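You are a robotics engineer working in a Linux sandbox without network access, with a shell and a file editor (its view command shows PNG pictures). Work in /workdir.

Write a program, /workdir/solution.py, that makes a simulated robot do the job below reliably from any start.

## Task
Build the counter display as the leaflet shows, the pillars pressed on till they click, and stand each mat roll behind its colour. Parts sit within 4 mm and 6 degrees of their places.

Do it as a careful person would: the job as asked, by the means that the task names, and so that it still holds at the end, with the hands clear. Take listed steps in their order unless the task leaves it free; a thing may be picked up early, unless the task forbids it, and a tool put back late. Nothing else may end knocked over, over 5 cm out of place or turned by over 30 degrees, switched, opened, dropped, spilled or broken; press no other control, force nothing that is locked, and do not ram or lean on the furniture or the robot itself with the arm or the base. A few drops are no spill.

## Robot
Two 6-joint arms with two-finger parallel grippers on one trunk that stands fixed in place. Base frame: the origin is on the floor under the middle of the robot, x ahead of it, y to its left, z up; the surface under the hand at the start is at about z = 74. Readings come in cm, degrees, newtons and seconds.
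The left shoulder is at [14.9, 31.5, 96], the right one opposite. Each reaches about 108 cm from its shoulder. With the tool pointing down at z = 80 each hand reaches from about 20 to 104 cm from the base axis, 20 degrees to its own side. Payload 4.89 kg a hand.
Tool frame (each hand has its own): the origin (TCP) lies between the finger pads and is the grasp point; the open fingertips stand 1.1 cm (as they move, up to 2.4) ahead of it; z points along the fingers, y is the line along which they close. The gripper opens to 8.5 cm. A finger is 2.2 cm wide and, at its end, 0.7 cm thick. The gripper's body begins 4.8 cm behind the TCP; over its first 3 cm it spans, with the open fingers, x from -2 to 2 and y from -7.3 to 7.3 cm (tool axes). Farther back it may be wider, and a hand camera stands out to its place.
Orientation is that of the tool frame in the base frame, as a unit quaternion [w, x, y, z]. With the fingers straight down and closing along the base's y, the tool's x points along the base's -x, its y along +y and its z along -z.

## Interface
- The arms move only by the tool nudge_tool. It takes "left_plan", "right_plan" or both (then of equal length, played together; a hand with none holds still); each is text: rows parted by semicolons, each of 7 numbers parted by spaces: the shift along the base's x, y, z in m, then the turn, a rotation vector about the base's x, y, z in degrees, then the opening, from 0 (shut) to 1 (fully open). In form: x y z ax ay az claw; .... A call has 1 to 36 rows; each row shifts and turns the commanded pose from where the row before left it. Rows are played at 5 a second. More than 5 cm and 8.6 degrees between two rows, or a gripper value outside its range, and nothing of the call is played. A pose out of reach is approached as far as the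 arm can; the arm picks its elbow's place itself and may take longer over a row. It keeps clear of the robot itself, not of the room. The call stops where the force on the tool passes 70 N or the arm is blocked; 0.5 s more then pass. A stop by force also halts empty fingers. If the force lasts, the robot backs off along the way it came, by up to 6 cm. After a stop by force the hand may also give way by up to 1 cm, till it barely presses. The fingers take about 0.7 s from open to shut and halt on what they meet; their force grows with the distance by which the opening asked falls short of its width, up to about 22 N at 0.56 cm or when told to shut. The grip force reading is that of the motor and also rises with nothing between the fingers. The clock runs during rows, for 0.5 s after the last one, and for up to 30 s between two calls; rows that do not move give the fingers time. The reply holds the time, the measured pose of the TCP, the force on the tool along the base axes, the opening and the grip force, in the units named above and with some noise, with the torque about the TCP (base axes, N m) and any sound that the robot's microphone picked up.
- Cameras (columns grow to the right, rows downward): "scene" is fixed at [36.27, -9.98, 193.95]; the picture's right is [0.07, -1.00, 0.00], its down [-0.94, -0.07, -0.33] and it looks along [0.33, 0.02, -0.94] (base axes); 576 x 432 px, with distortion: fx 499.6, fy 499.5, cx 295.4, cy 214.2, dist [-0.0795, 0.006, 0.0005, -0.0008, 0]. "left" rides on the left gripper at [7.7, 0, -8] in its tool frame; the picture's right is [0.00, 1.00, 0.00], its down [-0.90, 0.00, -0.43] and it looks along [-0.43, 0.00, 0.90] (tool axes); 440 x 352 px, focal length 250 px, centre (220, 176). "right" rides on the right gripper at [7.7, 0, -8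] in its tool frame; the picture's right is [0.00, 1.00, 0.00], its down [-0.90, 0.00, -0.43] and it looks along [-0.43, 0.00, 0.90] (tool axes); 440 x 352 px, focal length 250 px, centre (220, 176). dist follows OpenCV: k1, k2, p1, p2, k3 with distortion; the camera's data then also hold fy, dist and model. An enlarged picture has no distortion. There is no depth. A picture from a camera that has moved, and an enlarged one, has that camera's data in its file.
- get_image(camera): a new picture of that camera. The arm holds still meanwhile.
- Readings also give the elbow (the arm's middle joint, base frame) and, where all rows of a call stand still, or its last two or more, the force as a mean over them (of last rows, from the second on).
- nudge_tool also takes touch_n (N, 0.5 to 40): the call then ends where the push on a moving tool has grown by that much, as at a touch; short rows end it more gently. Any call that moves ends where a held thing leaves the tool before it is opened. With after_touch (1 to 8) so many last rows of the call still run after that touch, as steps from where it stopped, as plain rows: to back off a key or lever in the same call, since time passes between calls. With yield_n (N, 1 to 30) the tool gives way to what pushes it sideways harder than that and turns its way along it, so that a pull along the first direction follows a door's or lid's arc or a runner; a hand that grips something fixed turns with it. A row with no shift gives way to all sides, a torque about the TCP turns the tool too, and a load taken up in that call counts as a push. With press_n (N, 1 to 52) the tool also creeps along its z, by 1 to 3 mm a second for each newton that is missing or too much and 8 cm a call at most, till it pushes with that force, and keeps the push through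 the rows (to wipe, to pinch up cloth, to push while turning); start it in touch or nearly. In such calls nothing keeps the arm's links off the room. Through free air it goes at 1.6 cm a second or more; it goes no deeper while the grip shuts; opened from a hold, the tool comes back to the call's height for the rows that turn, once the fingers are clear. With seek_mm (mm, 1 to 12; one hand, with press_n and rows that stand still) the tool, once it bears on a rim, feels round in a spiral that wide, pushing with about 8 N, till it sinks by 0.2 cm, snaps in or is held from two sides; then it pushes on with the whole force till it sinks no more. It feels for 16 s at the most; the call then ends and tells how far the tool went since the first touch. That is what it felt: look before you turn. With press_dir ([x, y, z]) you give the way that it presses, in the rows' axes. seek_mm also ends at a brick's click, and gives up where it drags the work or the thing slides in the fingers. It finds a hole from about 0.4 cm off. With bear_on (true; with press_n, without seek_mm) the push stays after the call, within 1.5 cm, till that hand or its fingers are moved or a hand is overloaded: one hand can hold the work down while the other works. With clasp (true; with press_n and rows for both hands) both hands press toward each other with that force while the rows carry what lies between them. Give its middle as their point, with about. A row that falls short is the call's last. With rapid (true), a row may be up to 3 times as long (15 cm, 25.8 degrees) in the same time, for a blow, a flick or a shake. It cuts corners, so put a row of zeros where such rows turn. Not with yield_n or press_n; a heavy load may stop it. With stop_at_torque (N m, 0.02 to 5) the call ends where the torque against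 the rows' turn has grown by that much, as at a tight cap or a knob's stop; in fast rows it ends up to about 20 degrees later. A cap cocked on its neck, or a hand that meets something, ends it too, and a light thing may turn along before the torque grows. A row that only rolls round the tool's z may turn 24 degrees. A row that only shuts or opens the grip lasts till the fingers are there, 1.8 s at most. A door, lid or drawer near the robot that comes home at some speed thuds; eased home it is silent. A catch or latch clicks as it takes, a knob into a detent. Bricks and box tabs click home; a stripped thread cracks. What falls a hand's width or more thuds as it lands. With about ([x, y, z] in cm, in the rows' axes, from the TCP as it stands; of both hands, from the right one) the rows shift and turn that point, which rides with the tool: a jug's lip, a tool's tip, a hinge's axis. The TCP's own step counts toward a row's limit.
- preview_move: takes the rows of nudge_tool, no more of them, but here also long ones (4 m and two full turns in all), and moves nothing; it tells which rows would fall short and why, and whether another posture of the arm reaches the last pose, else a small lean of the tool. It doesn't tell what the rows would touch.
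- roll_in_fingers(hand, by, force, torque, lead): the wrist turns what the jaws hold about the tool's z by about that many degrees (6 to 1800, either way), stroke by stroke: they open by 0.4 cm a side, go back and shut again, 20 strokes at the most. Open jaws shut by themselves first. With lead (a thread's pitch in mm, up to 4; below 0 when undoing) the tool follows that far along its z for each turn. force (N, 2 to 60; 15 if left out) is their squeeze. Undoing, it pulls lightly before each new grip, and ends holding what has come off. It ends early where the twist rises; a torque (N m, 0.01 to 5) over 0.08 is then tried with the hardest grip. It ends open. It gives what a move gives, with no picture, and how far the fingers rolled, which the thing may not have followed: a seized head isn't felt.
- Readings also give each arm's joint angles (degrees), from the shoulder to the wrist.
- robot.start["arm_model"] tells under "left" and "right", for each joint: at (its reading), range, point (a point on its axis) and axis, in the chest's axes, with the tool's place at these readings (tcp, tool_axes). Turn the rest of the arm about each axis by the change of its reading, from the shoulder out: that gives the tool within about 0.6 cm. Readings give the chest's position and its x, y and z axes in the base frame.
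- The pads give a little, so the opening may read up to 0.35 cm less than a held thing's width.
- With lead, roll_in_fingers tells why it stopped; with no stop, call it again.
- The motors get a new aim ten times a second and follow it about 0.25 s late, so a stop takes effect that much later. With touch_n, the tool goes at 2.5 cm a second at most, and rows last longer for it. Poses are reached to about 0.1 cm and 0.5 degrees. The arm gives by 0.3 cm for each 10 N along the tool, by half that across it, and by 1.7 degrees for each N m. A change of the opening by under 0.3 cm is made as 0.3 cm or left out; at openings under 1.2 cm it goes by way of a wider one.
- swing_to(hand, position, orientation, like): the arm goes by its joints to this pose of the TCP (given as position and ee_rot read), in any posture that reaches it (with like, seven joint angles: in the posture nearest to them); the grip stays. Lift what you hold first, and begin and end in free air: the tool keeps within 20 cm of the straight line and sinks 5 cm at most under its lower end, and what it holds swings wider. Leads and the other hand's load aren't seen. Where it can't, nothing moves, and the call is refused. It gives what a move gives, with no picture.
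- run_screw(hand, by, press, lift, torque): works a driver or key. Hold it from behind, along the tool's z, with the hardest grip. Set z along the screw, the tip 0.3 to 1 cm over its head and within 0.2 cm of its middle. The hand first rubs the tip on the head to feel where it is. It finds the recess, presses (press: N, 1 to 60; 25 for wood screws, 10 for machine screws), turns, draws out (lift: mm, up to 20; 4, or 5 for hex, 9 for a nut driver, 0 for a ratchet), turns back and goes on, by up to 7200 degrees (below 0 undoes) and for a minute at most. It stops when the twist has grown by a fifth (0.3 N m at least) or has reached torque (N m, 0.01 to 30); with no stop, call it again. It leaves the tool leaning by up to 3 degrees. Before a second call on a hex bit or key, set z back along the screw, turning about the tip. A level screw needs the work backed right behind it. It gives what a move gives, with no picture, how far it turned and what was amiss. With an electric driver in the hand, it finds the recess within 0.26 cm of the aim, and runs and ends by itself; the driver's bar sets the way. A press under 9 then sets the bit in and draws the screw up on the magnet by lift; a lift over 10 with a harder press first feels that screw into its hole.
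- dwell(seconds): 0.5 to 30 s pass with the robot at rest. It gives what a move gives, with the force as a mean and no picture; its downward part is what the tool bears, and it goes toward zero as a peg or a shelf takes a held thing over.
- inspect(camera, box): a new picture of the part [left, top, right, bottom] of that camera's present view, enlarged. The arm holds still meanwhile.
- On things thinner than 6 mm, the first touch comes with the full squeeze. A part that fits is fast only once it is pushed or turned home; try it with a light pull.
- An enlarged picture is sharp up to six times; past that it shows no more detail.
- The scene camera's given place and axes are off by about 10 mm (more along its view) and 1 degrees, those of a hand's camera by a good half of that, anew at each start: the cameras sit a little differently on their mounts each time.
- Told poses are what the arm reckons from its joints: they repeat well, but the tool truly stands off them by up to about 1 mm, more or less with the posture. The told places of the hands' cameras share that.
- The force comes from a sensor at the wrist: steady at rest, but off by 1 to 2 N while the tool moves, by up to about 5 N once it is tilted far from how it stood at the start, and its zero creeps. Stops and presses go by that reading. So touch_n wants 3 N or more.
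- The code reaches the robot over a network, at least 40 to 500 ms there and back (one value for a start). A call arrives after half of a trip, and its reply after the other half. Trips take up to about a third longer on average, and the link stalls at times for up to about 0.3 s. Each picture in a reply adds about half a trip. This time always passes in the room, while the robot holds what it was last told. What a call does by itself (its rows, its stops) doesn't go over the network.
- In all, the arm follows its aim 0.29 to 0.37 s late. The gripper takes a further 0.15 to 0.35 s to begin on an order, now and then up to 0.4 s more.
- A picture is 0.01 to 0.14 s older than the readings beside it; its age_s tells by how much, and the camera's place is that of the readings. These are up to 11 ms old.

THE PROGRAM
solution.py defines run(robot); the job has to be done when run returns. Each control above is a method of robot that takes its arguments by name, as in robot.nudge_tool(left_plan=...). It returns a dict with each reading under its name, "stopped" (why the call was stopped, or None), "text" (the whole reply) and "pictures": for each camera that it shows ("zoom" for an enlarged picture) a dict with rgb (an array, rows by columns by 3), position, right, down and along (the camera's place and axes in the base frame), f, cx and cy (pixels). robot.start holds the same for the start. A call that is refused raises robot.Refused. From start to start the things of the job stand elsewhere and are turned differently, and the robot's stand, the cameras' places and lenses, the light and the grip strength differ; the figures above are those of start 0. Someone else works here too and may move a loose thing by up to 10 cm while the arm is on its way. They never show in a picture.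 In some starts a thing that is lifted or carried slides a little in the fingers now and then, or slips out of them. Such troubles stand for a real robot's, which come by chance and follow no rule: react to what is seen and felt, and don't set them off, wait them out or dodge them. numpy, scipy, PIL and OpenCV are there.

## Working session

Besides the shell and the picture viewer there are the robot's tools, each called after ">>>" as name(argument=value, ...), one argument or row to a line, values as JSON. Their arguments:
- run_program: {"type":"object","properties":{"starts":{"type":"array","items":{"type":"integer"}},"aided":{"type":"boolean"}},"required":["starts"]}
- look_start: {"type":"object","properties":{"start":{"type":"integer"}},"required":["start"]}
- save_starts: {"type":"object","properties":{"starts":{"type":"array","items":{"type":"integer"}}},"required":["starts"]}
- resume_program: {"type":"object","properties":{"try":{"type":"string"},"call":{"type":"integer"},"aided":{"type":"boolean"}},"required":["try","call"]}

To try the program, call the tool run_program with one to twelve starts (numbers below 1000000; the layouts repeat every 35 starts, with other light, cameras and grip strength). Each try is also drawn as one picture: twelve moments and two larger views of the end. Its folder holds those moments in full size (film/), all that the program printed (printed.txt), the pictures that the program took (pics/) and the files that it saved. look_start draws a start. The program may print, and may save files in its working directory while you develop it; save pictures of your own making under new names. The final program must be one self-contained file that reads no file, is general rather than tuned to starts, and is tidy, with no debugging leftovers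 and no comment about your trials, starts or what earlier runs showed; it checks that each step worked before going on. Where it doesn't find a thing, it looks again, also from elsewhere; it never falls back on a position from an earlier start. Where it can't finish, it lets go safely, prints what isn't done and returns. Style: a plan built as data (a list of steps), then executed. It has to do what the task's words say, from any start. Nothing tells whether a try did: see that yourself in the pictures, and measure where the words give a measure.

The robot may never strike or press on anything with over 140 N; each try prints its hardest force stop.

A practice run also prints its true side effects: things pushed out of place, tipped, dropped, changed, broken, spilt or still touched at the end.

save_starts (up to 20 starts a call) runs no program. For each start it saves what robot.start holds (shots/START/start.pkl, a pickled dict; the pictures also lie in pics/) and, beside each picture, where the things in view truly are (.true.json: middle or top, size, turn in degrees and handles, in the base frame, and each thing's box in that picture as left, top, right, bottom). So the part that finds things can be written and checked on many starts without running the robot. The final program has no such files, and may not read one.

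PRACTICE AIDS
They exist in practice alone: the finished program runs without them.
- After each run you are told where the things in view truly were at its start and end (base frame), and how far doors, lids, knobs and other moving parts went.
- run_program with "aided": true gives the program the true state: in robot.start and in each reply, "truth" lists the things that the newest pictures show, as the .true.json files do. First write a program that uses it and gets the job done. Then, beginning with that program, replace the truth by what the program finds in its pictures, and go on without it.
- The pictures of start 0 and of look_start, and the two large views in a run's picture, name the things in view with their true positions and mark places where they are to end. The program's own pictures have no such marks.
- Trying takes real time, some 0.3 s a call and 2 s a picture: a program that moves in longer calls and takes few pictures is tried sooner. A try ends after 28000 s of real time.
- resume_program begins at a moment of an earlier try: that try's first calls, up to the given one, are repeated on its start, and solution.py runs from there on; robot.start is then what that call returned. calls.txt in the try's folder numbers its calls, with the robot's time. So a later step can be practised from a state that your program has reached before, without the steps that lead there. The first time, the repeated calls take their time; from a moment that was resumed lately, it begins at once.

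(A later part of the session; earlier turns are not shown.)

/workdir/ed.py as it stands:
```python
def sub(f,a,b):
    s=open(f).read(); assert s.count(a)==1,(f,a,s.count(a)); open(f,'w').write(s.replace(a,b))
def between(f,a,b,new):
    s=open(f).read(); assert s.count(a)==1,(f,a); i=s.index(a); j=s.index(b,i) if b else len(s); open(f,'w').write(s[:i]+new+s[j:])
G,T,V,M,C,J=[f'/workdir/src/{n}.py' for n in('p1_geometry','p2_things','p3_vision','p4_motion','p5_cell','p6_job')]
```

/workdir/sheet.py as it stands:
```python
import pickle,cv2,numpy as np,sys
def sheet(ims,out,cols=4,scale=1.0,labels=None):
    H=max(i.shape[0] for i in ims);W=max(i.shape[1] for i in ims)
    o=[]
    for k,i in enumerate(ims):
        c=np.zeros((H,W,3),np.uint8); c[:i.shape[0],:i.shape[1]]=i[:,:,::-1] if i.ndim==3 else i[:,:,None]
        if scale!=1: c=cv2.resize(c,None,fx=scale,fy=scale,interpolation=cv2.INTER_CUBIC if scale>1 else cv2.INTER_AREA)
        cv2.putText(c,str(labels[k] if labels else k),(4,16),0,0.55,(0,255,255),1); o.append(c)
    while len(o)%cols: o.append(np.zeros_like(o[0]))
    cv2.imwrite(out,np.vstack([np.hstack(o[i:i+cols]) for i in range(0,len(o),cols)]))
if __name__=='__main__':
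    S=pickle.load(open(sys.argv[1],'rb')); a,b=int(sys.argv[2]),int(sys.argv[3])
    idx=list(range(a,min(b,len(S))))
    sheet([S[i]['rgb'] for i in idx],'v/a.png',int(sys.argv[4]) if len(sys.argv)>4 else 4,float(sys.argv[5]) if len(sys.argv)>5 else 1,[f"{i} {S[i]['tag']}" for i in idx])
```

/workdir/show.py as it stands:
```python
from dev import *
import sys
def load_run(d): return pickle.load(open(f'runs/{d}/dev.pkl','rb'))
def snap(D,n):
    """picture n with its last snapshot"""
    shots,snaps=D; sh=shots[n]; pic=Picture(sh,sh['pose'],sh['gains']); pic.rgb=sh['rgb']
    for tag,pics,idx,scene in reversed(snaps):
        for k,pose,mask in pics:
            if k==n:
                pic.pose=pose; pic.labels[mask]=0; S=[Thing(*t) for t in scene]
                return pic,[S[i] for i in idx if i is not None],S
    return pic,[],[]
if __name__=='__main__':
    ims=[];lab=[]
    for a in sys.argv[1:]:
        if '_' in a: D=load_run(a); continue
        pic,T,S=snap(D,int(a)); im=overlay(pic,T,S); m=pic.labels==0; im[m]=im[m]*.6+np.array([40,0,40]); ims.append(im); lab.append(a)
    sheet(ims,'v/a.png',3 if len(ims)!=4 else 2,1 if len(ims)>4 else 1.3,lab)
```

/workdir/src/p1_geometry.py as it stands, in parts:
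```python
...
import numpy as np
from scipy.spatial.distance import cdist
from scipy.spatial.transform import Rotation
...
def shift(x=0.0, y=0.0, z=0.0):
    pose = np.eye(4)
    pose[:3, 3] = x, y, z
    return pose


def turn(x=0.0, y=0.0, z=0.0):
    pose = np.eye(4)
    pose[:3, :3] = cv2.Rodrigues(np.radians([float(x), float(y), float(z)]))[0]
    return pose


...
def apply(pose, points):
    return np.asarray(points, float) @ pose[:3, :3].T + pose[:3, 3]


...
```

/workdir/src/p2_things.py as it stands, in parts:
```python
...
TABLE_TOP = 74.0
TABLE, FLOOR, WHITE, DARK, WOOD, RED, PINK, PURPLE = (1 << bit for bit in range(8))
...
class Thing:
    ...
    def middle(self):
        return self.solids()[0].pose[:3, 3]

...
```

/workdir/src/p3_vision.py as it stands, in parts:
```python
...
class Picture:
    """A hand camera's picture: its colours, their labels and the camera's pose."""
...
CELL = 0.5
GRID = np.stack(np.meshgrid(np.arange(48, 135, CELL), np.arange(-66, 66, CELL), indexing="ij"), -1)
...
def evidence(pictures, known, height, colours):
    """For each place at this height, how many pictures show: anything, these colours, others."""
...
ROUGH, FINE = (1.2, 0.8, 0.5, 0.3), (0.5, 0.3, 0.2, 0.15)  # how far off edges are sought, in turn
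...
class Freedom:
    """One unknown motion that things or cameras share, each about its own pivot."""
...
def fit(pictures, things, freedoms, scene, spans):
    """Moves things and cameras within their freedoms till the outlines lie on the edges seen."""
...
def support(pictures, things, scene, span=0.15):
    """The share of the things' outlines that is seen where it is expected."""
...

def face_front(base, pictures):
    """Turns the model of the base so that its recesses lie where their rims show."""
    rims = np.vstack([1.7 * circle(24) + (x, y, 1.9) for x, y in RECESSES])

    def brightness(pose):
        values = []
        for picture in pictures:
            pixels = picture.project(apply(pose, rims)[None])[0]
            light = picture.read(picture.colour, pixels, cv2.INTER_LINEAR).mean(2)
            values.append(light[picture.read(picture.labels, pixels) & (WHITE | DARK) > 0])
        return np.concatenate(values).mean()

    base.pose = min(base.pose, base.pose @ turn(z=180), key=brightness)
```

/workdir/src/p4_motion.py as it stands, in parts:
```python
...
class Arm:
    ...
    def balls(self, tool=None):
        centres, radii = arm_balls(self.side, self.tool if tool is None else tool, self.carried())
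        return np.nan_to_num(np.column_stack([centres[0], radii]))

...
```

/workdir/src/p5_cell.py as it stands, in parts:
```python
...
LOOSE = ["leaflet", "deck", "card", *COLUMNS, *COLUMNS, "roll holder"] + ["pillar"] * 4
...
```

```bash
cd /workdir && python3 - <<'E'
import cv2,glob,numpy as np
from sheet import sheet
ims=[];lab=[]
for s in (43,44,45,47,48,49,51,52):
    im=cv2.imread(sorted(glob.glob(f'runs/035_start{s}/film/*.png'))[-1])[...,::-1]; ims.append(np.ascontiguousarray(im)); lab.append(str(s))
print(ims[0].shape)
sheet(ims,'v/a.png',3,.8,lab)
E
```

```text
(400, 640, 3)
```

View /workdir/v/a.png

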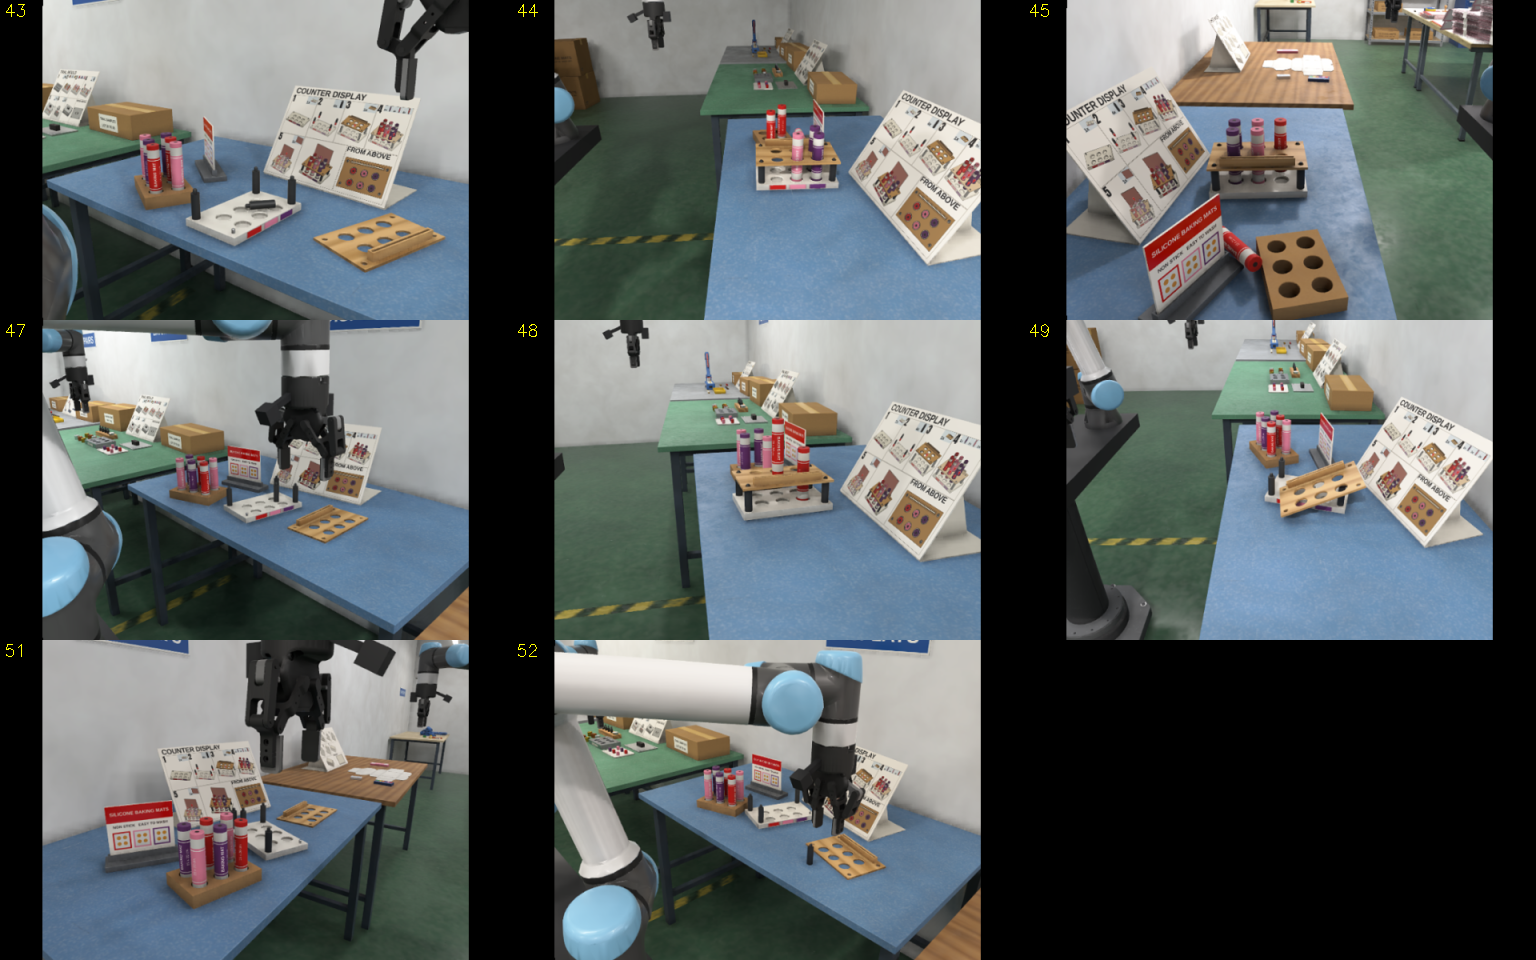

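```bash
cd /workdir && grep -A30 "DROP" runs/035_start52/log.txt | cut -c1-230; echo; grep -m1 -A14 "DROP" runs/035_start51/log.txt | cut -c1-230; python3 sm.py 019 | grep -o "[A-Za-z0-9:-]*(*[^ ]*slid[0-9./]*" | tr '\n' ' '; for r in 024 025 027 031 032; do python3 sm.py $r | grep -o "[A-Za-z0-9:-]*(*[^ ]*slid[0-9./]*" | tr '\n' ' '; done
```

```text
 212.7 #79     DROP pillar 21/23 [87.65 -10.35 86.51]
 217.6 #82     !! hover Trouble the pillar has slipped out of the fingers
 217.6 #82  free_hands -> 
 259.8 #96   LOCATE False base* 0.90 pill* 0.87 pill* 0.83 deck 0.98 leaf 0.79 card 0.80 red  0.67 pink 0.73 purp 0.71 red  0.71 pink 0.73 purp 0.74 roll 0.90 pill 0.94
 314.1 #110  LOCATE False base* 0.91 pill* 0.88 pill* 0.86 deck 0.98 leaf 0.76 card 0.78 red  0.71 pink 0.75 purp 0.70 red  0.76 pink 0.71 purp 0.75 roll 0.94 pill 0.95
 314.1 #110 STEP pillar 3 on its stud
 353.5 #113    settle pillar True pic 35 moved [0 0 0] sup 0.95 err [.02 .06 0] tilt 90.0/90
 353.5 #113   examine -> 
 367.8 #115   PICK pillar left grip 11 tilt 55 at [75.45 -27.83 75] cost 0.3
 367.8 #116    settle pillar True pic 36 moved [.06 .02 0] sup 0.94 err [.08 .07 0] tilt 90.0/90
 372.1 #118    . l 5 None   p [70.05, -28.3, 76.73] F [-0.8, -0.4, 1.2] gap 3.84
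 382.4 #123   sight True pic 37 inhand [-.02 -.02 .11] [.20 .01 -.26] sup 0.79 carrier [.52 .41] 3.44 sup 0.82 err [.09 -.09 -.10] tilt 0.4/1 | err [-.02 -.05 0] yaw -0.2
 384.6 #125   sight True pic 38 inhand [.01 0 -.02] [.05 .05 -.06] sup 0.74 carrier [.62 .30] 3.53 sup 0.81 err [.08 -.04 -.02] tilt 0.4/0 | err [.10 -.05 0] yaw 0.4
 387.4 #127   sight True pic 39 inhand [-.02 .01 .01] [-.10 .01 .12] sup 0.76 carrier [.63 .21] 3.67 sup 0.81 err [.09 -.10 -.05] tilt 0.4/0 | err [.13 -.04 0] yaw 0.0
 389.5 #129   sight True pic 40 inhand [.01 0 -.01] [.07 .03 -.09] sup 0.74 carrier [.55 .28] 3.49 sup 0.82 err [.10 -.03 -.08] tilt 0.3/0 | err [.08 .04 0] yaw -0.5
 395.3 #131   . l 9 None   p [90.76, -6.98, 82.43] F [-6.0, -3.6, -1.1] gap 2.0
 396.5 #132   . l SEEK stopped in row 3 (left hand): the arm was blocked (forearm on something outside); the commanded pose is now the measured one   p [91.03, -7.13, 82.72] F [-1.5, -0.5, 0.5] gap 2.0
 397.9 #134   sight True pic 41 inhand [-.01 0 .01] [.05 -.04 -.07] sup 0.65 carrier [1.12 .23] 5.26 sup 0.83 err [.10 -.03 -.02] tilt 0.2/0 | err [.01 .07 0] yaw -0.2
 401.2 #136   sight True pic 42 inhand [-.01 0 .01] [-.02 -.01 .01] sup 0.69 carrier [.65 -.01] 3.20 sup 0.83 err [.09 -.06 -.09] tilt 0.1/0 | err [.06 .06 0] yaw -0.0
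 404.1 #138   sight True pic 43 inhand [0 0 -.01] [-.13 .06 .20] sup 0.71 carrier [.70 .02] 3.28 sup 0.83 err [.15 0 -.05] tilt 0.5/0 | err [.06 .08 0] yaw 0.3
 406.9 #140   sight True pic 44 inhand [.01 0 -.01] [.10 .01 -.15] sup 0.70 carrier [.73 .01] 3.72 sup 0.83 err [.10 -.01 -.05] tilt 0.4/0 | err [.10 -.01 0] yaw -0.0
 412.4 #142   . l 9 stopped in row 11 (left hand): the arm was blocked (forearm on something outside); the commanded pose is now the measured one   p [95.87, -4.82, 83.63] F [-2.4, -1.1, 2.7] gap 2.0
 413.8 #144   sight True pic 45 inhand [-.01 0 .01] [-.05 0 .08] sup 0.66 carrier [1.07 .12] 4.81 sup 0.85 err [.12 -.04 .01] tilt 0.2/0 | err [.17 .01 0] yaw -0.2
 416.7 #146   sight True pic 46 inhand [0 0 0] [-.05 .02 .06] sup 0.71 carrier [.60 .15] 3.52 sup 0.83 err [.09 -.05 -.06] tilt 0.1/0 | err [.07 .06 0] yaw 0.3
 419.5 #148   sight True pic 47 inhand [0 0 0] [0 .05 .01] sup 0.71 carrier [.66 .16] 3.34 sup 0.83 err [.16 0 .01] tilt 0.1/0 | err [.13 .02 0] yaw -0.4
 422.3 #150   sight True pic 48 inhand [-.01 0 .01] [0 .01 -.01] sup 0.67 carrier [.70 .24] 3.54 sup 0.83 err [.14 .03 -.04] tilt 0.2/0 | err [.13 .07 0] yaw 0.2
 427.6 #153   . l 9 None   p [99.96, -1.23, 82.96] F [-3.1, -3.1, 2.3] gap 1.96
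 440.4 #154   . l SEEK None   p [99.97, -1.19, 82.65] F [-1.7, -1.5, -0.1] gap 1.96
 441.5 #156   sight True pic 49 inhand [.02 0 -.02] [0 .05 .01] sup 0.69 carrier [1.45 .54] 5.86 sup 0.94 err [.17 .03 -.03] tilt 0.3/0 | err [.58 .10 -.10] yaw 0.0
 444.1 #157   !! put_in Trouble the arm was stopped on its way
 452.1 #161    . l 4    p [74.43, -25.03, 79.4] F [-0.8, -0.5, 1.8] gap 1.96

 127.1 #41     DROP pillar 9/12 [85.64 3.53 83.46]
 131.8 #44     !! hover Trouble the pillar has slipped out of the fingers
 131.8 #44  free_hands -> 
 172.7 #58   LOCATE False base* 0.96 deck 0.99 leaf 0.75 card 0.81 red  0.73 pink 0.73 purp 0.61 red  0.69 pink 0.74 purp 0.54 roll 0.91 pill 0.84 pill 0.80 pill 0.86
 226.7 #72   LOCATE False base* 0.96 deck 1.00 leaf 0.73 card 0.85 red  0.74 pink 0.73 purp 0.65 red  0.73 pink 0.77 purp 0.60 roll 0.94 pill 0.88 pill 0.86 pill 0.89
 226.7 #72  STEP pillar 1 on its stud
 264.6 #74    PICK pillar right grip 5 tilt 30 at [63.20 -22.36 74] cost 0.0
 264.6 #75     settle pillar True pic 27 moved [-.16 .01 0] sup 0.92 err [-.16 -.06 .05] tilt 0.0/0
 268.6 #77     . r 5 None   p [62.77, -22.36, 79.08] F [1.3, 0.2, 0.7] gap 3.81
 277.9 #82    sight True pic 28 inhand [-.07 -.01 .26] [-.05 -.12 .03] sup 0.75 carrier [-.12 .03] 0.08 sup 0.79 err [.05 .01 -.11] tilt 0.1/0 | err [-.10 -.09 0] yaw 0.4
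 280.7 #84    sight True pic 29 inhand [.01 0 -.03] [-.04 .02 .02] sup 0.66 carrier [-.04 -.06] 0.01 sup 0.82 err [.04 -.07 -.11] tilt 0.1/0 | err [-.14 -.15 0] yaw 0.4
 284.8 #86    . r 9    p [90.22, 6.62, 81.93] F [1.4, -0.5, 1.8] gap 2.01
 288.4 #87    . r SEEK stopped in row 3 (right hand): it sank and bears again, or is held from two sides; the commanded pose is now the measured one   p [90.45, 6.62, 81.1] F [1.5, -0.5, 2.4] gap 2.01
 290.5 #88    . r 20    p [90.47, 6.63, 81.1] F [1.1, -0.4, 3.1] gap 2.01
 290.5 #88   press_home -> False
P1:R15(slid0.2/3 P4:R15(slid0.2/3 P1:R15(slid0.2/3 P4:R15(slid0.2/4 P3:R45(slid0.2/3 hc:L40(slid3.3/0 slid3.6/0 fp:R20x2(slid0.6/1 do:R-30(slid0.5/6 bp:L20x7(slid1.5/2 hc:L55(slid0.4/3 P3:R45(slid1.1/36 
```

```bash
cd /workdir && cp -r src src_035 && python3 - <<'E'
from ed import *
sub(V,'''def face_front(''','''HEIGHTS = np.arange(0.5, 26)
FLIPS = [np.eye(4), turn(x=180), turn(y=180), turn(z=180)]


def fillings(pictures, known, kind):
    """The likeliest poses in which a part fills the space that has its colours in all pictures."""
    part, known = Thing(kind, np.eye(4)), [thing for thing in known if thing.kind != "base"]
    solids = [solid for solid in part.solids() if solid.colours & ~WHITE]
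    spaces, points = {}, {}
    for colours in {solid.colours for solid in solids}:
        seen, alike, _ = np.stack([evidence(pictures, known, height, colours) for height in HEIGHTS], 1)
        spaces[colours] = gaussian_filter((alike / (seen + 1)) ** 2, 0.6)
        inside = np.vstack([solid.balls()[:, :3] for solid in solids if solid.colours == colours])
        points[colours] = inside - part.middle()
    origin, steps = np.array([TABLE_TOP + HEIGHTS[0], *GRID[0, 0]]), np.array([1, CELL, CELL])
    size, dice = np.linalg.norm(part.solids()[0].half), np.random.default_rng(0)
    promise = gaussian_filter(spaces[solids[-1].colours], size / 4 / steps)

    def filled(turns, middles):
        cells = {colours: ((at @ turns.as_matrix().transpose(0, 2, 1) + middles[:, None])[..., [2, 0, 1]] - origin) / steps
                 for colours, at in points.items()}
        return sum(map_coordinates(spaces[colours], at.T, order=1).mean(0) for colours, at in cells.items())

    for _ in range(3):
        cell = np.array(np.unravel_index(promise.argmax(), promise.shape))
        turns, middles = Rotation.random(3000, dice), np.tile((cell * steps + origin)[[1, 2, 0]], (3000, 1))
        for spread in 0.4 * 0.7 ** np.arange(8):
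            turns = Rotation.from_rotvec(dice.normal(0, spread, middles.shape)) * turns
            middles = middles + dice.normal(0, spread * size, middles.shape)
            best = np.argsort(-filled(turns, middles))[:50].repeat(20)
            turns, middles = turns[best], middles[best]
        pose = shift(*middles[0]) @ turn(*turns[0].as_rotvec(degrees=True))
        yield from (Thing(kind, pose @ flip @ shift(*-part.middle())) for flip in FLIPS)
        promise[:, np.linalg.norm(GRID - middles[0, :2], axis=-1) < size] = 0


def tumbling(part, spread=2.0):
    """The freedom of a part that may have come to rest in any way."""
    return Freedom([part], [spread] * 3 + [8 * spread] * 3, [shift(*part.middle())])


def find_fallen(kind, pictures, known):
    """Like find, for a part that may rest anywhere and at any slant."""
    guesses = list(fillings(pictures, known, kind))
    for guess in guesses:
        fit(pictures, [guess], [tumbling(guess)], known, (2, 1.5) + ROUGH + FINE)
    return max(((support(pictures, [guess], known, 0.2), guess) for guess in guesses), key=lambda pair: pair[0])


def face_front(''')
sub(G,'from scipy.spatial.distance','from scipy.ndimage import gaussian_filter, map_coordinates\nfrom scipy.spatial.distance')
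E
cat > t45.py <<'E'
# any-pose finder on the incomplete surveys
from show import *
import dev
NAME={'pillar':'pillar','deck':'hole deck','card':'header card'}
def cases(d):
    D=load_run(d); shots,snaps=D; last=None
    for tag,pics,idx,scene in snaps:
        if tag!='locate': continue
        S=[Thing(*t) for t in scene]
        miss=[k for n,k in enumerate(LOOSE) if sum(t.kind==k for t in S)<=LOOSE[:n].count(k)]
        if not miss: last=None; continue
        key=(tuple(miss),len([t for t in S if t.pose[2,3]>75]))
        if key==last: continue
        last=key; P=[]
        for k,pose,mask in pics:
            p=Picture(shots[k],pose,shots[k]['gains']); p.labels[mask]=0; p.rgb=shots[k]['rgb']; P.append(p)
        tr={(x['name'],tuple(x['centre'])):x for k,_,_ in pics for x in shots[k]['truth'] or []}
        yield miss[0],P,S,list(tr.values()),pics[0][0]
def err(t,tr):
    c=apply(t.pose,[0,0,{'pillar':3.55,'deck':1.3}.get(t.kind,7.5)])
    q=min((x for x in tr if x['name']==NAME.get(t.kind,'mat roll')),key=lambda x:np.linalg.norm(c-x['centre']))
    return f"true {q['centre']} err {c-q['centre']} tilt {np.degrees(np.arccos(np.clip(t.pose[2,2],-1,1))):.0f}/{q['tilt']}"
if __name__=='__main__':
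    for r in sys.argv[1].split(','):
        for d in sorted(glob.glob(f'runs/{r}*')):
            for kind,P,S,tr,n in cases(d[5:]):
                t0=time.time(); s,t=find_fallen(kind,P,S); t1=time.time()
                s2,t2=find_fallen(kind,P,S+[t])
                print(d[5:],n,kind,f'{s:.2f} (next {s2:.2f})',err(t,tr),f'{t1-t0:.1f}s',flush=True)
E
timeout 550 python3 t45.py 035,025_start8
```

```text
035_start43 15 pillar 0.49 (next 0.82) true [77.2, -8.4, 77.0] err [19.93 69.98 -1.59] tilt 145/90 5.2s
035_start43 33 pillar 0.48 (next 0.82) true [85.0, -1.0, 79.6] err [12.83 64.47 -5.3 ] tilt 147/0 5.0s
035_start43 47 pillar 0.55 (next 0.82) true [85.0, -1.0, 79.6] err [10.83 59.47 -1.48] tilt 36/0 5.0s
035_start47 15 pillar 0.40 (next 0.94) true [91.8, 0.7, 79.5] err [ 6.43 63.25 -2.64] tilt 134/0 5.3s
035_start47 34 pillar 0.53 (next 0.94) true [77.1, 9.4, 79.7] err [-13.39  -9.56  21.13] tilt 54/0 5.1s
035_start48 46 red roll 0.25 (next 0.19) true [88.1, 8.9, 90.1] err [ 4.73  4.04 -5.89] tilt 117/0 6.9s
035_start48 69 red roll 0.24 (next 0.28) true [91.2, 4.0, 82.7] err [-2.13  6.29  2.71] tilt 110/0 7.0s
035_start49 40 deck 0.31 (next 0.45) true [90.4, -16.3, 81.8] err [ 2.8   1.89 -4.21] tilt 130/23 9.1s
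035_start51 15 pillar 0.96 (next 0.46) true [88.4, 5.2, 79.5] err [-0.05 -0.07 -0.99] tilt 179/0 5.6s
035_start51 31 pillar 0.95 (next 0.47) true [88.2, 5.1, 79.5] err [ 0.04 -0.11 -1.03] tilt 179/0 5.9s
035_start51 48 pillar 0.45 (next 0.95) true [72.4, -7.2, 77.5] err [-10.37   7.6   21.51] tilt 58/0 5.6s
035_start51 63 pillar 0.95 (next 0.46) true [88.2, 5.1, 79.5] err [ 0.01 -0.11 -1.07] tilt 179/0 6.2s
035_start52 23 pillar 0.57 (next 0.95) true [87.5, 10.4, 79.6] err [11.38 54.74 -2.83] tilt 149/0 5.7s
035_start52 69 pillar 0.55 (next 0.45) true [86.1, 14.0, 79.6] err [13.03 50.94 -3.25] tilt 143/0 5.6s
025_start8 53 card 0.93 (next 0.72) true [98.5, 16.4, 75.2] err [-0.03  0.04  0.02] tilt 98/97 8.7s
```

```bash
cd /workdir && wc -l src/*.py && cat mkdev.sh mkinj.sh inject.py && cat src/p1_geometry.py src/p2_things.py
```

```text
  161 src/p1_geometry.py
  131 src/p2_things.py
  458 src/p3_vision.py
  361 src/p4_motion.py
  212 src/p5_cell.py
  512 src/p6_job.py
 1835 total
#!/bin/bash
cd /workdir; (cat src/p*.py; echo; echo "_EXTRA=[n for n in ('press_home','examine','press_with_fingertips','move_over','put_down','set_down','final_check','free_hands','hover','put_in','check_seat','fetch') if n in globals()]"; cat wrap.py) > solution.py; python3 -m py_compile solution.py
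#!/bin/bash
cd /workdir; ./mkdev.sh; sed "s/__ODDS__/$1/; s/__SEED__/${2:-0}/" inject.py >> solution.py; python3 -m py_compile solution.py

# ---- development only: lets go of loads on the way, to exercise the recovery
_ODDS = __ODDS__
_tr = Workplace.travel; _SEEN = set(); _R = []
def _travel(self, arm, goal, opening=None):
    if not _R: _R.append(np.random.default_rng(int(arm.robot.start['pictures']['left']['rgb'].astype(int).sum()) + __SEED__))
    key = (len(self.display), arm.load.kind) if arm.load else None
    if key and key not in _SEEN:
        _SEEN.add(key)
        if _R[0].random() < _ODDS.get(arm.load.kind.split()[-1], 0):
            way = route(arm.side, arm.tool, goal, self.gaps(arm)); k = int(_R[0].integers(1, max(len(way) - 1, 2))); load = arm.load
            arm.take_way(way[:k]); log('DROP', load.kind, f'{k}/{len(way)}', load.middle())
            arm.load = None; arm.play(way[k:k + 1], HANDLING[load.kind].width + 1.5); arm.play([arm.tool] * 4); arm.set_opening(0); arm.load = load
            arm.check_load()
    return _tr(self, arm, goal, opening)
Workplace.travel = _travel
"""Builds the counter display: pillars, deck, mat rolls, header card.

Lengths are in cm, angles in degrees, poses are 4 x 4 matrices in the base frame.
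"""
from dataclasses import dataclass, replace
from itertools import product

import cv2
import numpy as np
from scipy.ndimage import gaussian_filter, map_coordinates
from scipy.spatial.distance import cdist
from scipy.spatial.transform import Rotation


class Trouble(Exception):
    """Something did not go as planned; the step looks again and tries anew."""


# ---------------------------------------------------------------- poses

def shift(x=0.0, y=0.0, z=0.0):
    pose = np.eye(4)
    pose[:3, 3] = x, y, z
    return pose


def turn(x=0.0, y=0.0, z=0.0):
    pose = np.eye(4)
    pose[:3, :3] = cv2.Rodrigues(np.radians([float(x), float(y), float(z)]))[0]
    return pose


def offset(six):
    return shift(*six[:3]) @ turn(*six[3:])


def apply(pose, points):
    return np.asarray(points, float) @ pose[:3, :3].T + pose[:3, 3]


def placed(pose, position):
    pose = pose.copy()
    pose[:3, 3] = position
    return pose


def turn_between(a, b):
    return Rotation.from_matrix(b[:3, :3] @ a[:3, :3].T).as_rotvec(degrees=True)


def distance(a, b):
    return np.linalg.norm(a[:3, 3] - b[:3, 3])


def yaw_of(pose):
    return np.degrees(np.arctan2(pose[1, 0], pose[0, 0]))


def straight(a, b, step=2.0, sweep=6.0):
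    """The poses after a, up to b, on the straight way."""
    way, angle = b[:3, 3] - a[:3, 3], turn_between(a, b)
    count = int(max(1, np.ceil(np.linalg.norm(way) / step), np.ceil(np.linalg.norm(angle) / sweep)))
    return [placed(turn(*angle * k / count) @ a, a[:3, 3] + way * k / count)
            for k in range(1, count + 1)]


inv = np.linalg.inv
UP = np.array([0.0, 0.0, 1.0])
DOWN = turn(y=180)


def pointing(heading, tilt, roll=0.0):
    """The tool with its fingers down, leaning by tilt towards heading."""
    return turn(z=heading) @ turn(y=-tilt) @ DOWN @ turn(z=roll)


# ---------------------------------------------------------------- the robot's shape

SHOULDER = np.array([6.0, -42.0, 96.0])
UPPER_ARM, FOREARM, WRIST_SIDE, WRIST_LINK, HAND_LENGTH = 42.5, 39.2, 13.4, 10.0, 24.2
JOINT_LOW = np.array([-150.0, -80.0, 9.0, -60.0, 14.0, -171.0])
JOINT_HIGH = np.array([150.0, 108.0, 155.0, 265.0, 166.0, 171.0])
MIRROR = {"right": np.eye(4), "left": np.diag([1.0, -1.0, 1.0, 1.0])}
FULL_GAP = 8.5
CAMERA = shift(7.7, 0, -8) @ turn(y=-25.47) @ turn(z=90)


def solve_arm(side, tools):
    """Joint angles (NaN where out of reach) and the elbow and wrist points for tool poses."""
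    mirror = MIRROR[side]
    tools = mirror @ np.reshape(tools, (-1, 4, 4)) @ mirror
    x, z = tools[:, :3, 0], tools[:, :3, 2]
    wrist = tools[:, :3, 3] - HAND_LENGTH * z - SHOULDER
    radius = np.hypot(wrist[:, 0], wrist[:, 1])
    heading = np.arctan2(wrist[:, 1], wrist[:, 0]) - np.arcsin(np.minimum(WRIST_SIDE / radius, 1))
    ahead = np.column_stack([np.cos(heading), np.sin(heading), 0 * heading])
    inward = np.cross(UP, ahead)
    pitch = np.arctan2((z * ahead).sum(1), -z[:, 2])
    link = np.cos(pitch)[:, None] * ahead + np.sin(pitch)[:, None] * UP
    knuckle = wrist - WRIST_LINK * link
    out, up = (knuckle * ahead).sum(1), knuckle[:, 2]
    cosine = (out ** 2 + up ** 2 - UPPER_ARM ** 2 - FOREARM ** 2) / (2 * UPPER_ARM * FOREARM)
    bend = np.arccos(np.clip(cosine, -1, 1))
    lift = np.arctan2(out, up) - np.arctan2(FOREARM * np.sin(bend), UPPER_ARM + FOREARM * np.cos(bend))
    swing = np.arccos(np.clip((z * inward).sum(1), -1, 1))
    roll = np.arctan2(-(np.cross(link, x) * z).sum(1), -(link * x).sum(1))
    joints = np.degrees(np.column_stack([heading, lift, bend, pitch + lift + bend, swing, roll]))
    joints[((joints < JOINT_LOW) | (joints > JOINT_HIGH)).any(1)] = np.nan
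    elbow = UPPER_ARM * (np.sin(lift)[:, None] * ahead + np.cos(lift)[:, None] * UP)
    points = np.stack([elbow, knuckle - WRIST_SIDE * inward, knuckle, wrist], 1) + SHOULDER
    return joints, points @ mirror[:3, :3]


def tool_at(side, joints):
    heading, lift, bend, wrist, swing, roll = joints
    tool = (shift(*SHOULDER) @ turn(z=heading) @ turn(y=lift) @ shift(z=UPPER_ARM)
            @ turn(y=bend) @ shift(0, WRIST_SIDE, FOREARM) @ turn(y=-wrist) @ shift(WRIST_LINK)
            @ turn(x=90 - swing) @ DOWN @ turn(z=roll) @ shift(z=HAND_LENGTH))
    return MIRROR[side] @ tool @ MIRROR[side]


def reachable(side, tools):
    return np.isfinite(solve_arm(side, tools)[0][:, 0])


def fingertip(gap):
    """How far the fingertips stand ahead of the TCP."""
    return np.sqrt(5.72 ** 2 - (gap / 2 - 0.6) ** 2) - 3.29


def hand_balls(gap):
    """The hand as balls (x, y, z, radius) in the tool frame."""
    tip, pad = fingertip(gap), gap / 2
    finger = [(x, pad + y, tip, 0.0) for x in (-1.1, 0, 1.1) for y in (0, 0.7)]
    finger += [(x, pad + 0.65, tip - back, 0.65) for x in (-0.5, 0.5) for back in (1.0, 1.9, 2.8, 3.7)]
    joint = np.array([pad + 2.1, tip - 4.9])
    elbow = np.array([5.3 + 0.15 * gap, -6.2 - 0.25 * gap])
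    links = [(pad + 1.0, tip - 4.5), joint, (2 * joint + elbow) / 3, (joint + 2 * elbow) / 3, elbow]
    finger += [(x, y, z, 1.0) for x in (-0.9, 0.9) for y, z in links]
    finger += [(0, 1.2, -6.7, 1.9), (0, 2.6, -8.8, 1.9), (-4.2, 0.7, -9.3, 1.5)]
    body = [(2.7 * np.cos(a), 2.7 * np.sin(a), -11.3, 1.3) for a in np.arange(8) * np.pi / 4]
    body += [(0, 0, z, 4.1) for z in (-14.0, -17.0, -20.5, -24.0, -26.5)]
    body += [(8.1, 0, -9.9, 2.1), (5.2, 0, -11.4, 1.0)]
    finger = np.array(finger, float)
    return np.vstack([finger, finger * [1, -1, 1, 1], body])


def arm_balls(side, tools, carried):
    """Centres (one set for each pose) and radii of the balls that cover arm, hand and load."""
    tools = np.reshape(tools, (-1, 4, 4))
    elbow, first, second, third = solve_arm(side, tools)[1].transpose(1, 0, 2)
    links = [elbow + (first - elbow) * k for k in np.linspace(0.2, 1.0, 8)]
    links += [first + (second - first) * k for k in (-0.15, 0.35, 0.7, 1.0)]
    links += [second + (third - second) * k for k in (-0.25, 0.5)]
    inward, shoulder = second - first, apply(MIRROR[side], SHOULDER)
    upper = [shoulder + (elbow - shoulder) * k + inward for k in (0.4, 0.6, 0.8)]
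    upper += [elbow + inward * k for k in (0, 0.6, 1.2)]
    hand = carried[:, :3] @ tools[:, :3, :3].transpose(0, 2, 1) + tools[:, None, :3, 3]
    return (np.concatenate([hand, np.stack(links + upper, 1)], 1),
            np.r_[carried[:, 3], [4.8] * len(links), [6.5] * len(upper)])



# ---------------------------------------------------------------- the things

TABLE_TOP = 74.0
TABLE, FLOOR, WHITE, DARK, WOOD, RED, PINK, PURPLE = (1 << bit for bit in range(8))


@dataclass
class Solid:
    """A box, or a rod along z. Where it has colours, its outline is looked for in pictures."""
    pose: np.ndarray
    half: np.ndarray
    colours: int
    is_rod: bool = False
    taper: float = 1.0

    def corners(self):
        x, y, z = self.half
        if self.is_rod:
            rim = circle(32) * self.half
        else:
            rim = np.array([(x, y, 0), (-x, y, 0), (-x, -y, 0), (x, -y, 0)])
        return apply(self.pose, np.vstack([rim - z * UP, self.taper * rim + z * UP]))

    def gap(self, points):
        """The signed distance of points from the surface."""
        local = np.abs((points - self.pose[:3, 3]) @ self.pose[:3, :3])
        if self.is_rod:
            local[..., 0], local[..., 1] = np.hypot(local[..., 0], local[..., 1]), 0
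        over = local - self.half
        return np.linalg.norm(np.maximum(over, 0), axis=-1) + np.minimum(over.max(-1), 0)

    def entry(self, eye, points, margin):
        """Where the rays from the eye (0) through points (1) enter; infinite where they miss."""
        size = np.maximum(self.half + margin, 1e-4)
        start = (eye - self.pose[:3, 3]) @ self.pose[:3, :3] / size
        way = (points - eye) @ self.pose[:3, :3] / size + 1e-9
        planes = np.stack([(sign - start) / way for sign in (-1, 1)])
        near, far = planes.min(0).max(1), planes.max(0).min(1)
        if self.is_rod:
            square = (way[:, :2] ** 2).sum(1)
            closest = -(way[:, :2] @ start[:2]) / square
            miss = ((start[:2] + closest[:, None] * way[:, :2]) ** 2).sum(1)
            chord = np.sqrt(np.maximum(1 - miss, 0) / square)
            near, far = np.maximum(near, closest - chord), np.minimum(far, closest + chord)
        return np.where((near < far) & (far > 0), near, np.inf)

    def balls(self):
        radius = self.half.min()
        axes = [np.linspace(-h, h, int(np.ceil(h)) + 1) for h in self.half - radius]
        centres = apply(self.pose, np.stack(np.meshgrid(*axes), -1).reshape(-1, 3))
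        return np.column_stack([centres, np.full(len(centres), radius)])


def circle(count):
    angles = np.arange(count) * 2 * np.pi / count
    return np.column_stack([np.cos(angles), np.sin(angles), 0 * angles])


def block(length, width, low, high, colours=0, y=0.0):
    return Solid(shift(0, y, (low + high) / 2), np.array([length, width, high - low]) / 2, colours)


def rod(radius, low, high, colours=0, x=0.0, y=0.0):
    half = np.array([radius, radius, (high - low) / 2])
    return Solid(shift(x, y, (low + high) / 2), half, colours, True)


def mat_roll(colour):
    """A mat roll: its ends and its label have its colour, the bands between them are white."""
    return [rod(1.6, 0, 15), rod(1.6, 0.15, 1.1, colour), rod(1.6, 1.1, 3.35, WHITE),
            rod(1.6, 3.95, 11, colour), rod(1.6, 11.65, 13.9, WHITE), rod(1.6, 13.9, 14.85, colour)]


def leaf(side, colours=0):
    """One of the two boards of the leaflet's stand."""
    return Solid(shift(0, 4.75 * side, 13.25) @ turn(x=20 * side), np.array([21, 0.15, 14.1]), colours)


# Each thing's origin is the middle of its underside; its front is towards -y.
STUDS = [(x, y) for x in (-10.4, 10.4) for y in (-5.7, 5.7)]
COLUMNS = {"red roll": -5.8, "pink roll": 0.0, "purple roll": 5.8}
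ROWS = (-4.2, 1.6)
RECESSES = [(x, y) for x in COLUMNS.values() for y in ROWS]
SLOT = 5.7
SHAPES = {
    "base": [block(24, 15, 0, 2), block(24, 15, 1.99, 2, WHITE)] + [rod(0.4, 2, 3, 0, *at) for at in STUDS],
    "pillar": [rod(0.98, 0, 6, DARK), rod(0.49, 6, 6.8, DARK),
               replace(rod(0.49, 6.8, 7.1, DARK), taper=0.6)],
    "deck": [block(24, 15, 0, 0.6, WOOD), block(18.1, 1.5, 0.6, 2.6, WOOD, SLOT)],
    "card": [block(17, 0.4, 0, 15, WHITE | RED | PINK)]
    + [block(17, 0.02, 10.5, 15, RED | PINK, y) for y in (-0.2, 0.2)],
    "roll holder": [block(19, 12.8, 0, 3.2, WOOD)],
    "card holder": [block(20, 7, 0, 1.6), block(18.1, 1.5, 1.6, 3.4)],
    "table": [block(300, 300, -30, 0)],
    "unseen": [block(140, 70, 0, 17), block(140, 30, 0, 27, 0, 28)],
    "leaflet": [leaf(-1, WHITE), leaf(1), block(41, 18.5, 0, 0.4)],
    **{kind: mat_roll(colour) for kind, colour in zip(COLUMNS, (RED, PINK, PURPLE))},
}
HOLES = {"deck": [rod(1.78, 0, 0.45, WOOD, *at) for at in RECESSES]}


@dataclass(eq=False)
class Thing:
    kind: str
    pose: np.ndarray
    squeeze: float = 1.0  # a roll gives between the fingers

    def solids(self, shapes=SHAPES):
        return [replace(solid, pose=self.pose @ solid.pose, half=solid.half * (1, self.squeeze, 1))
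                for solid in shapes.get(self.kind, [])]

    def corners(self):
        return np.vstack([solid.corners() for solid in self.solids()])

    def is_rod(self):
        return SHAPES[self.kind][0].is_rod

    def is_lying(self):
        return abs(self.pose[2, 2]) < 0.5

    def middle(self):
        return self.solids()[0].pose[:3, 3]

    def gap(self, points):
        return np.min([solid.gap(points) for solid in self.solids()], axis=0)


THE_TABLE = Thing("table", shift(90, 0, TABLE_TOP))
UNSEEN = Thing("unseen", shift(90, 0, TABLE_TOP) @ turn(z=-90))  # where things may stand before a look
```

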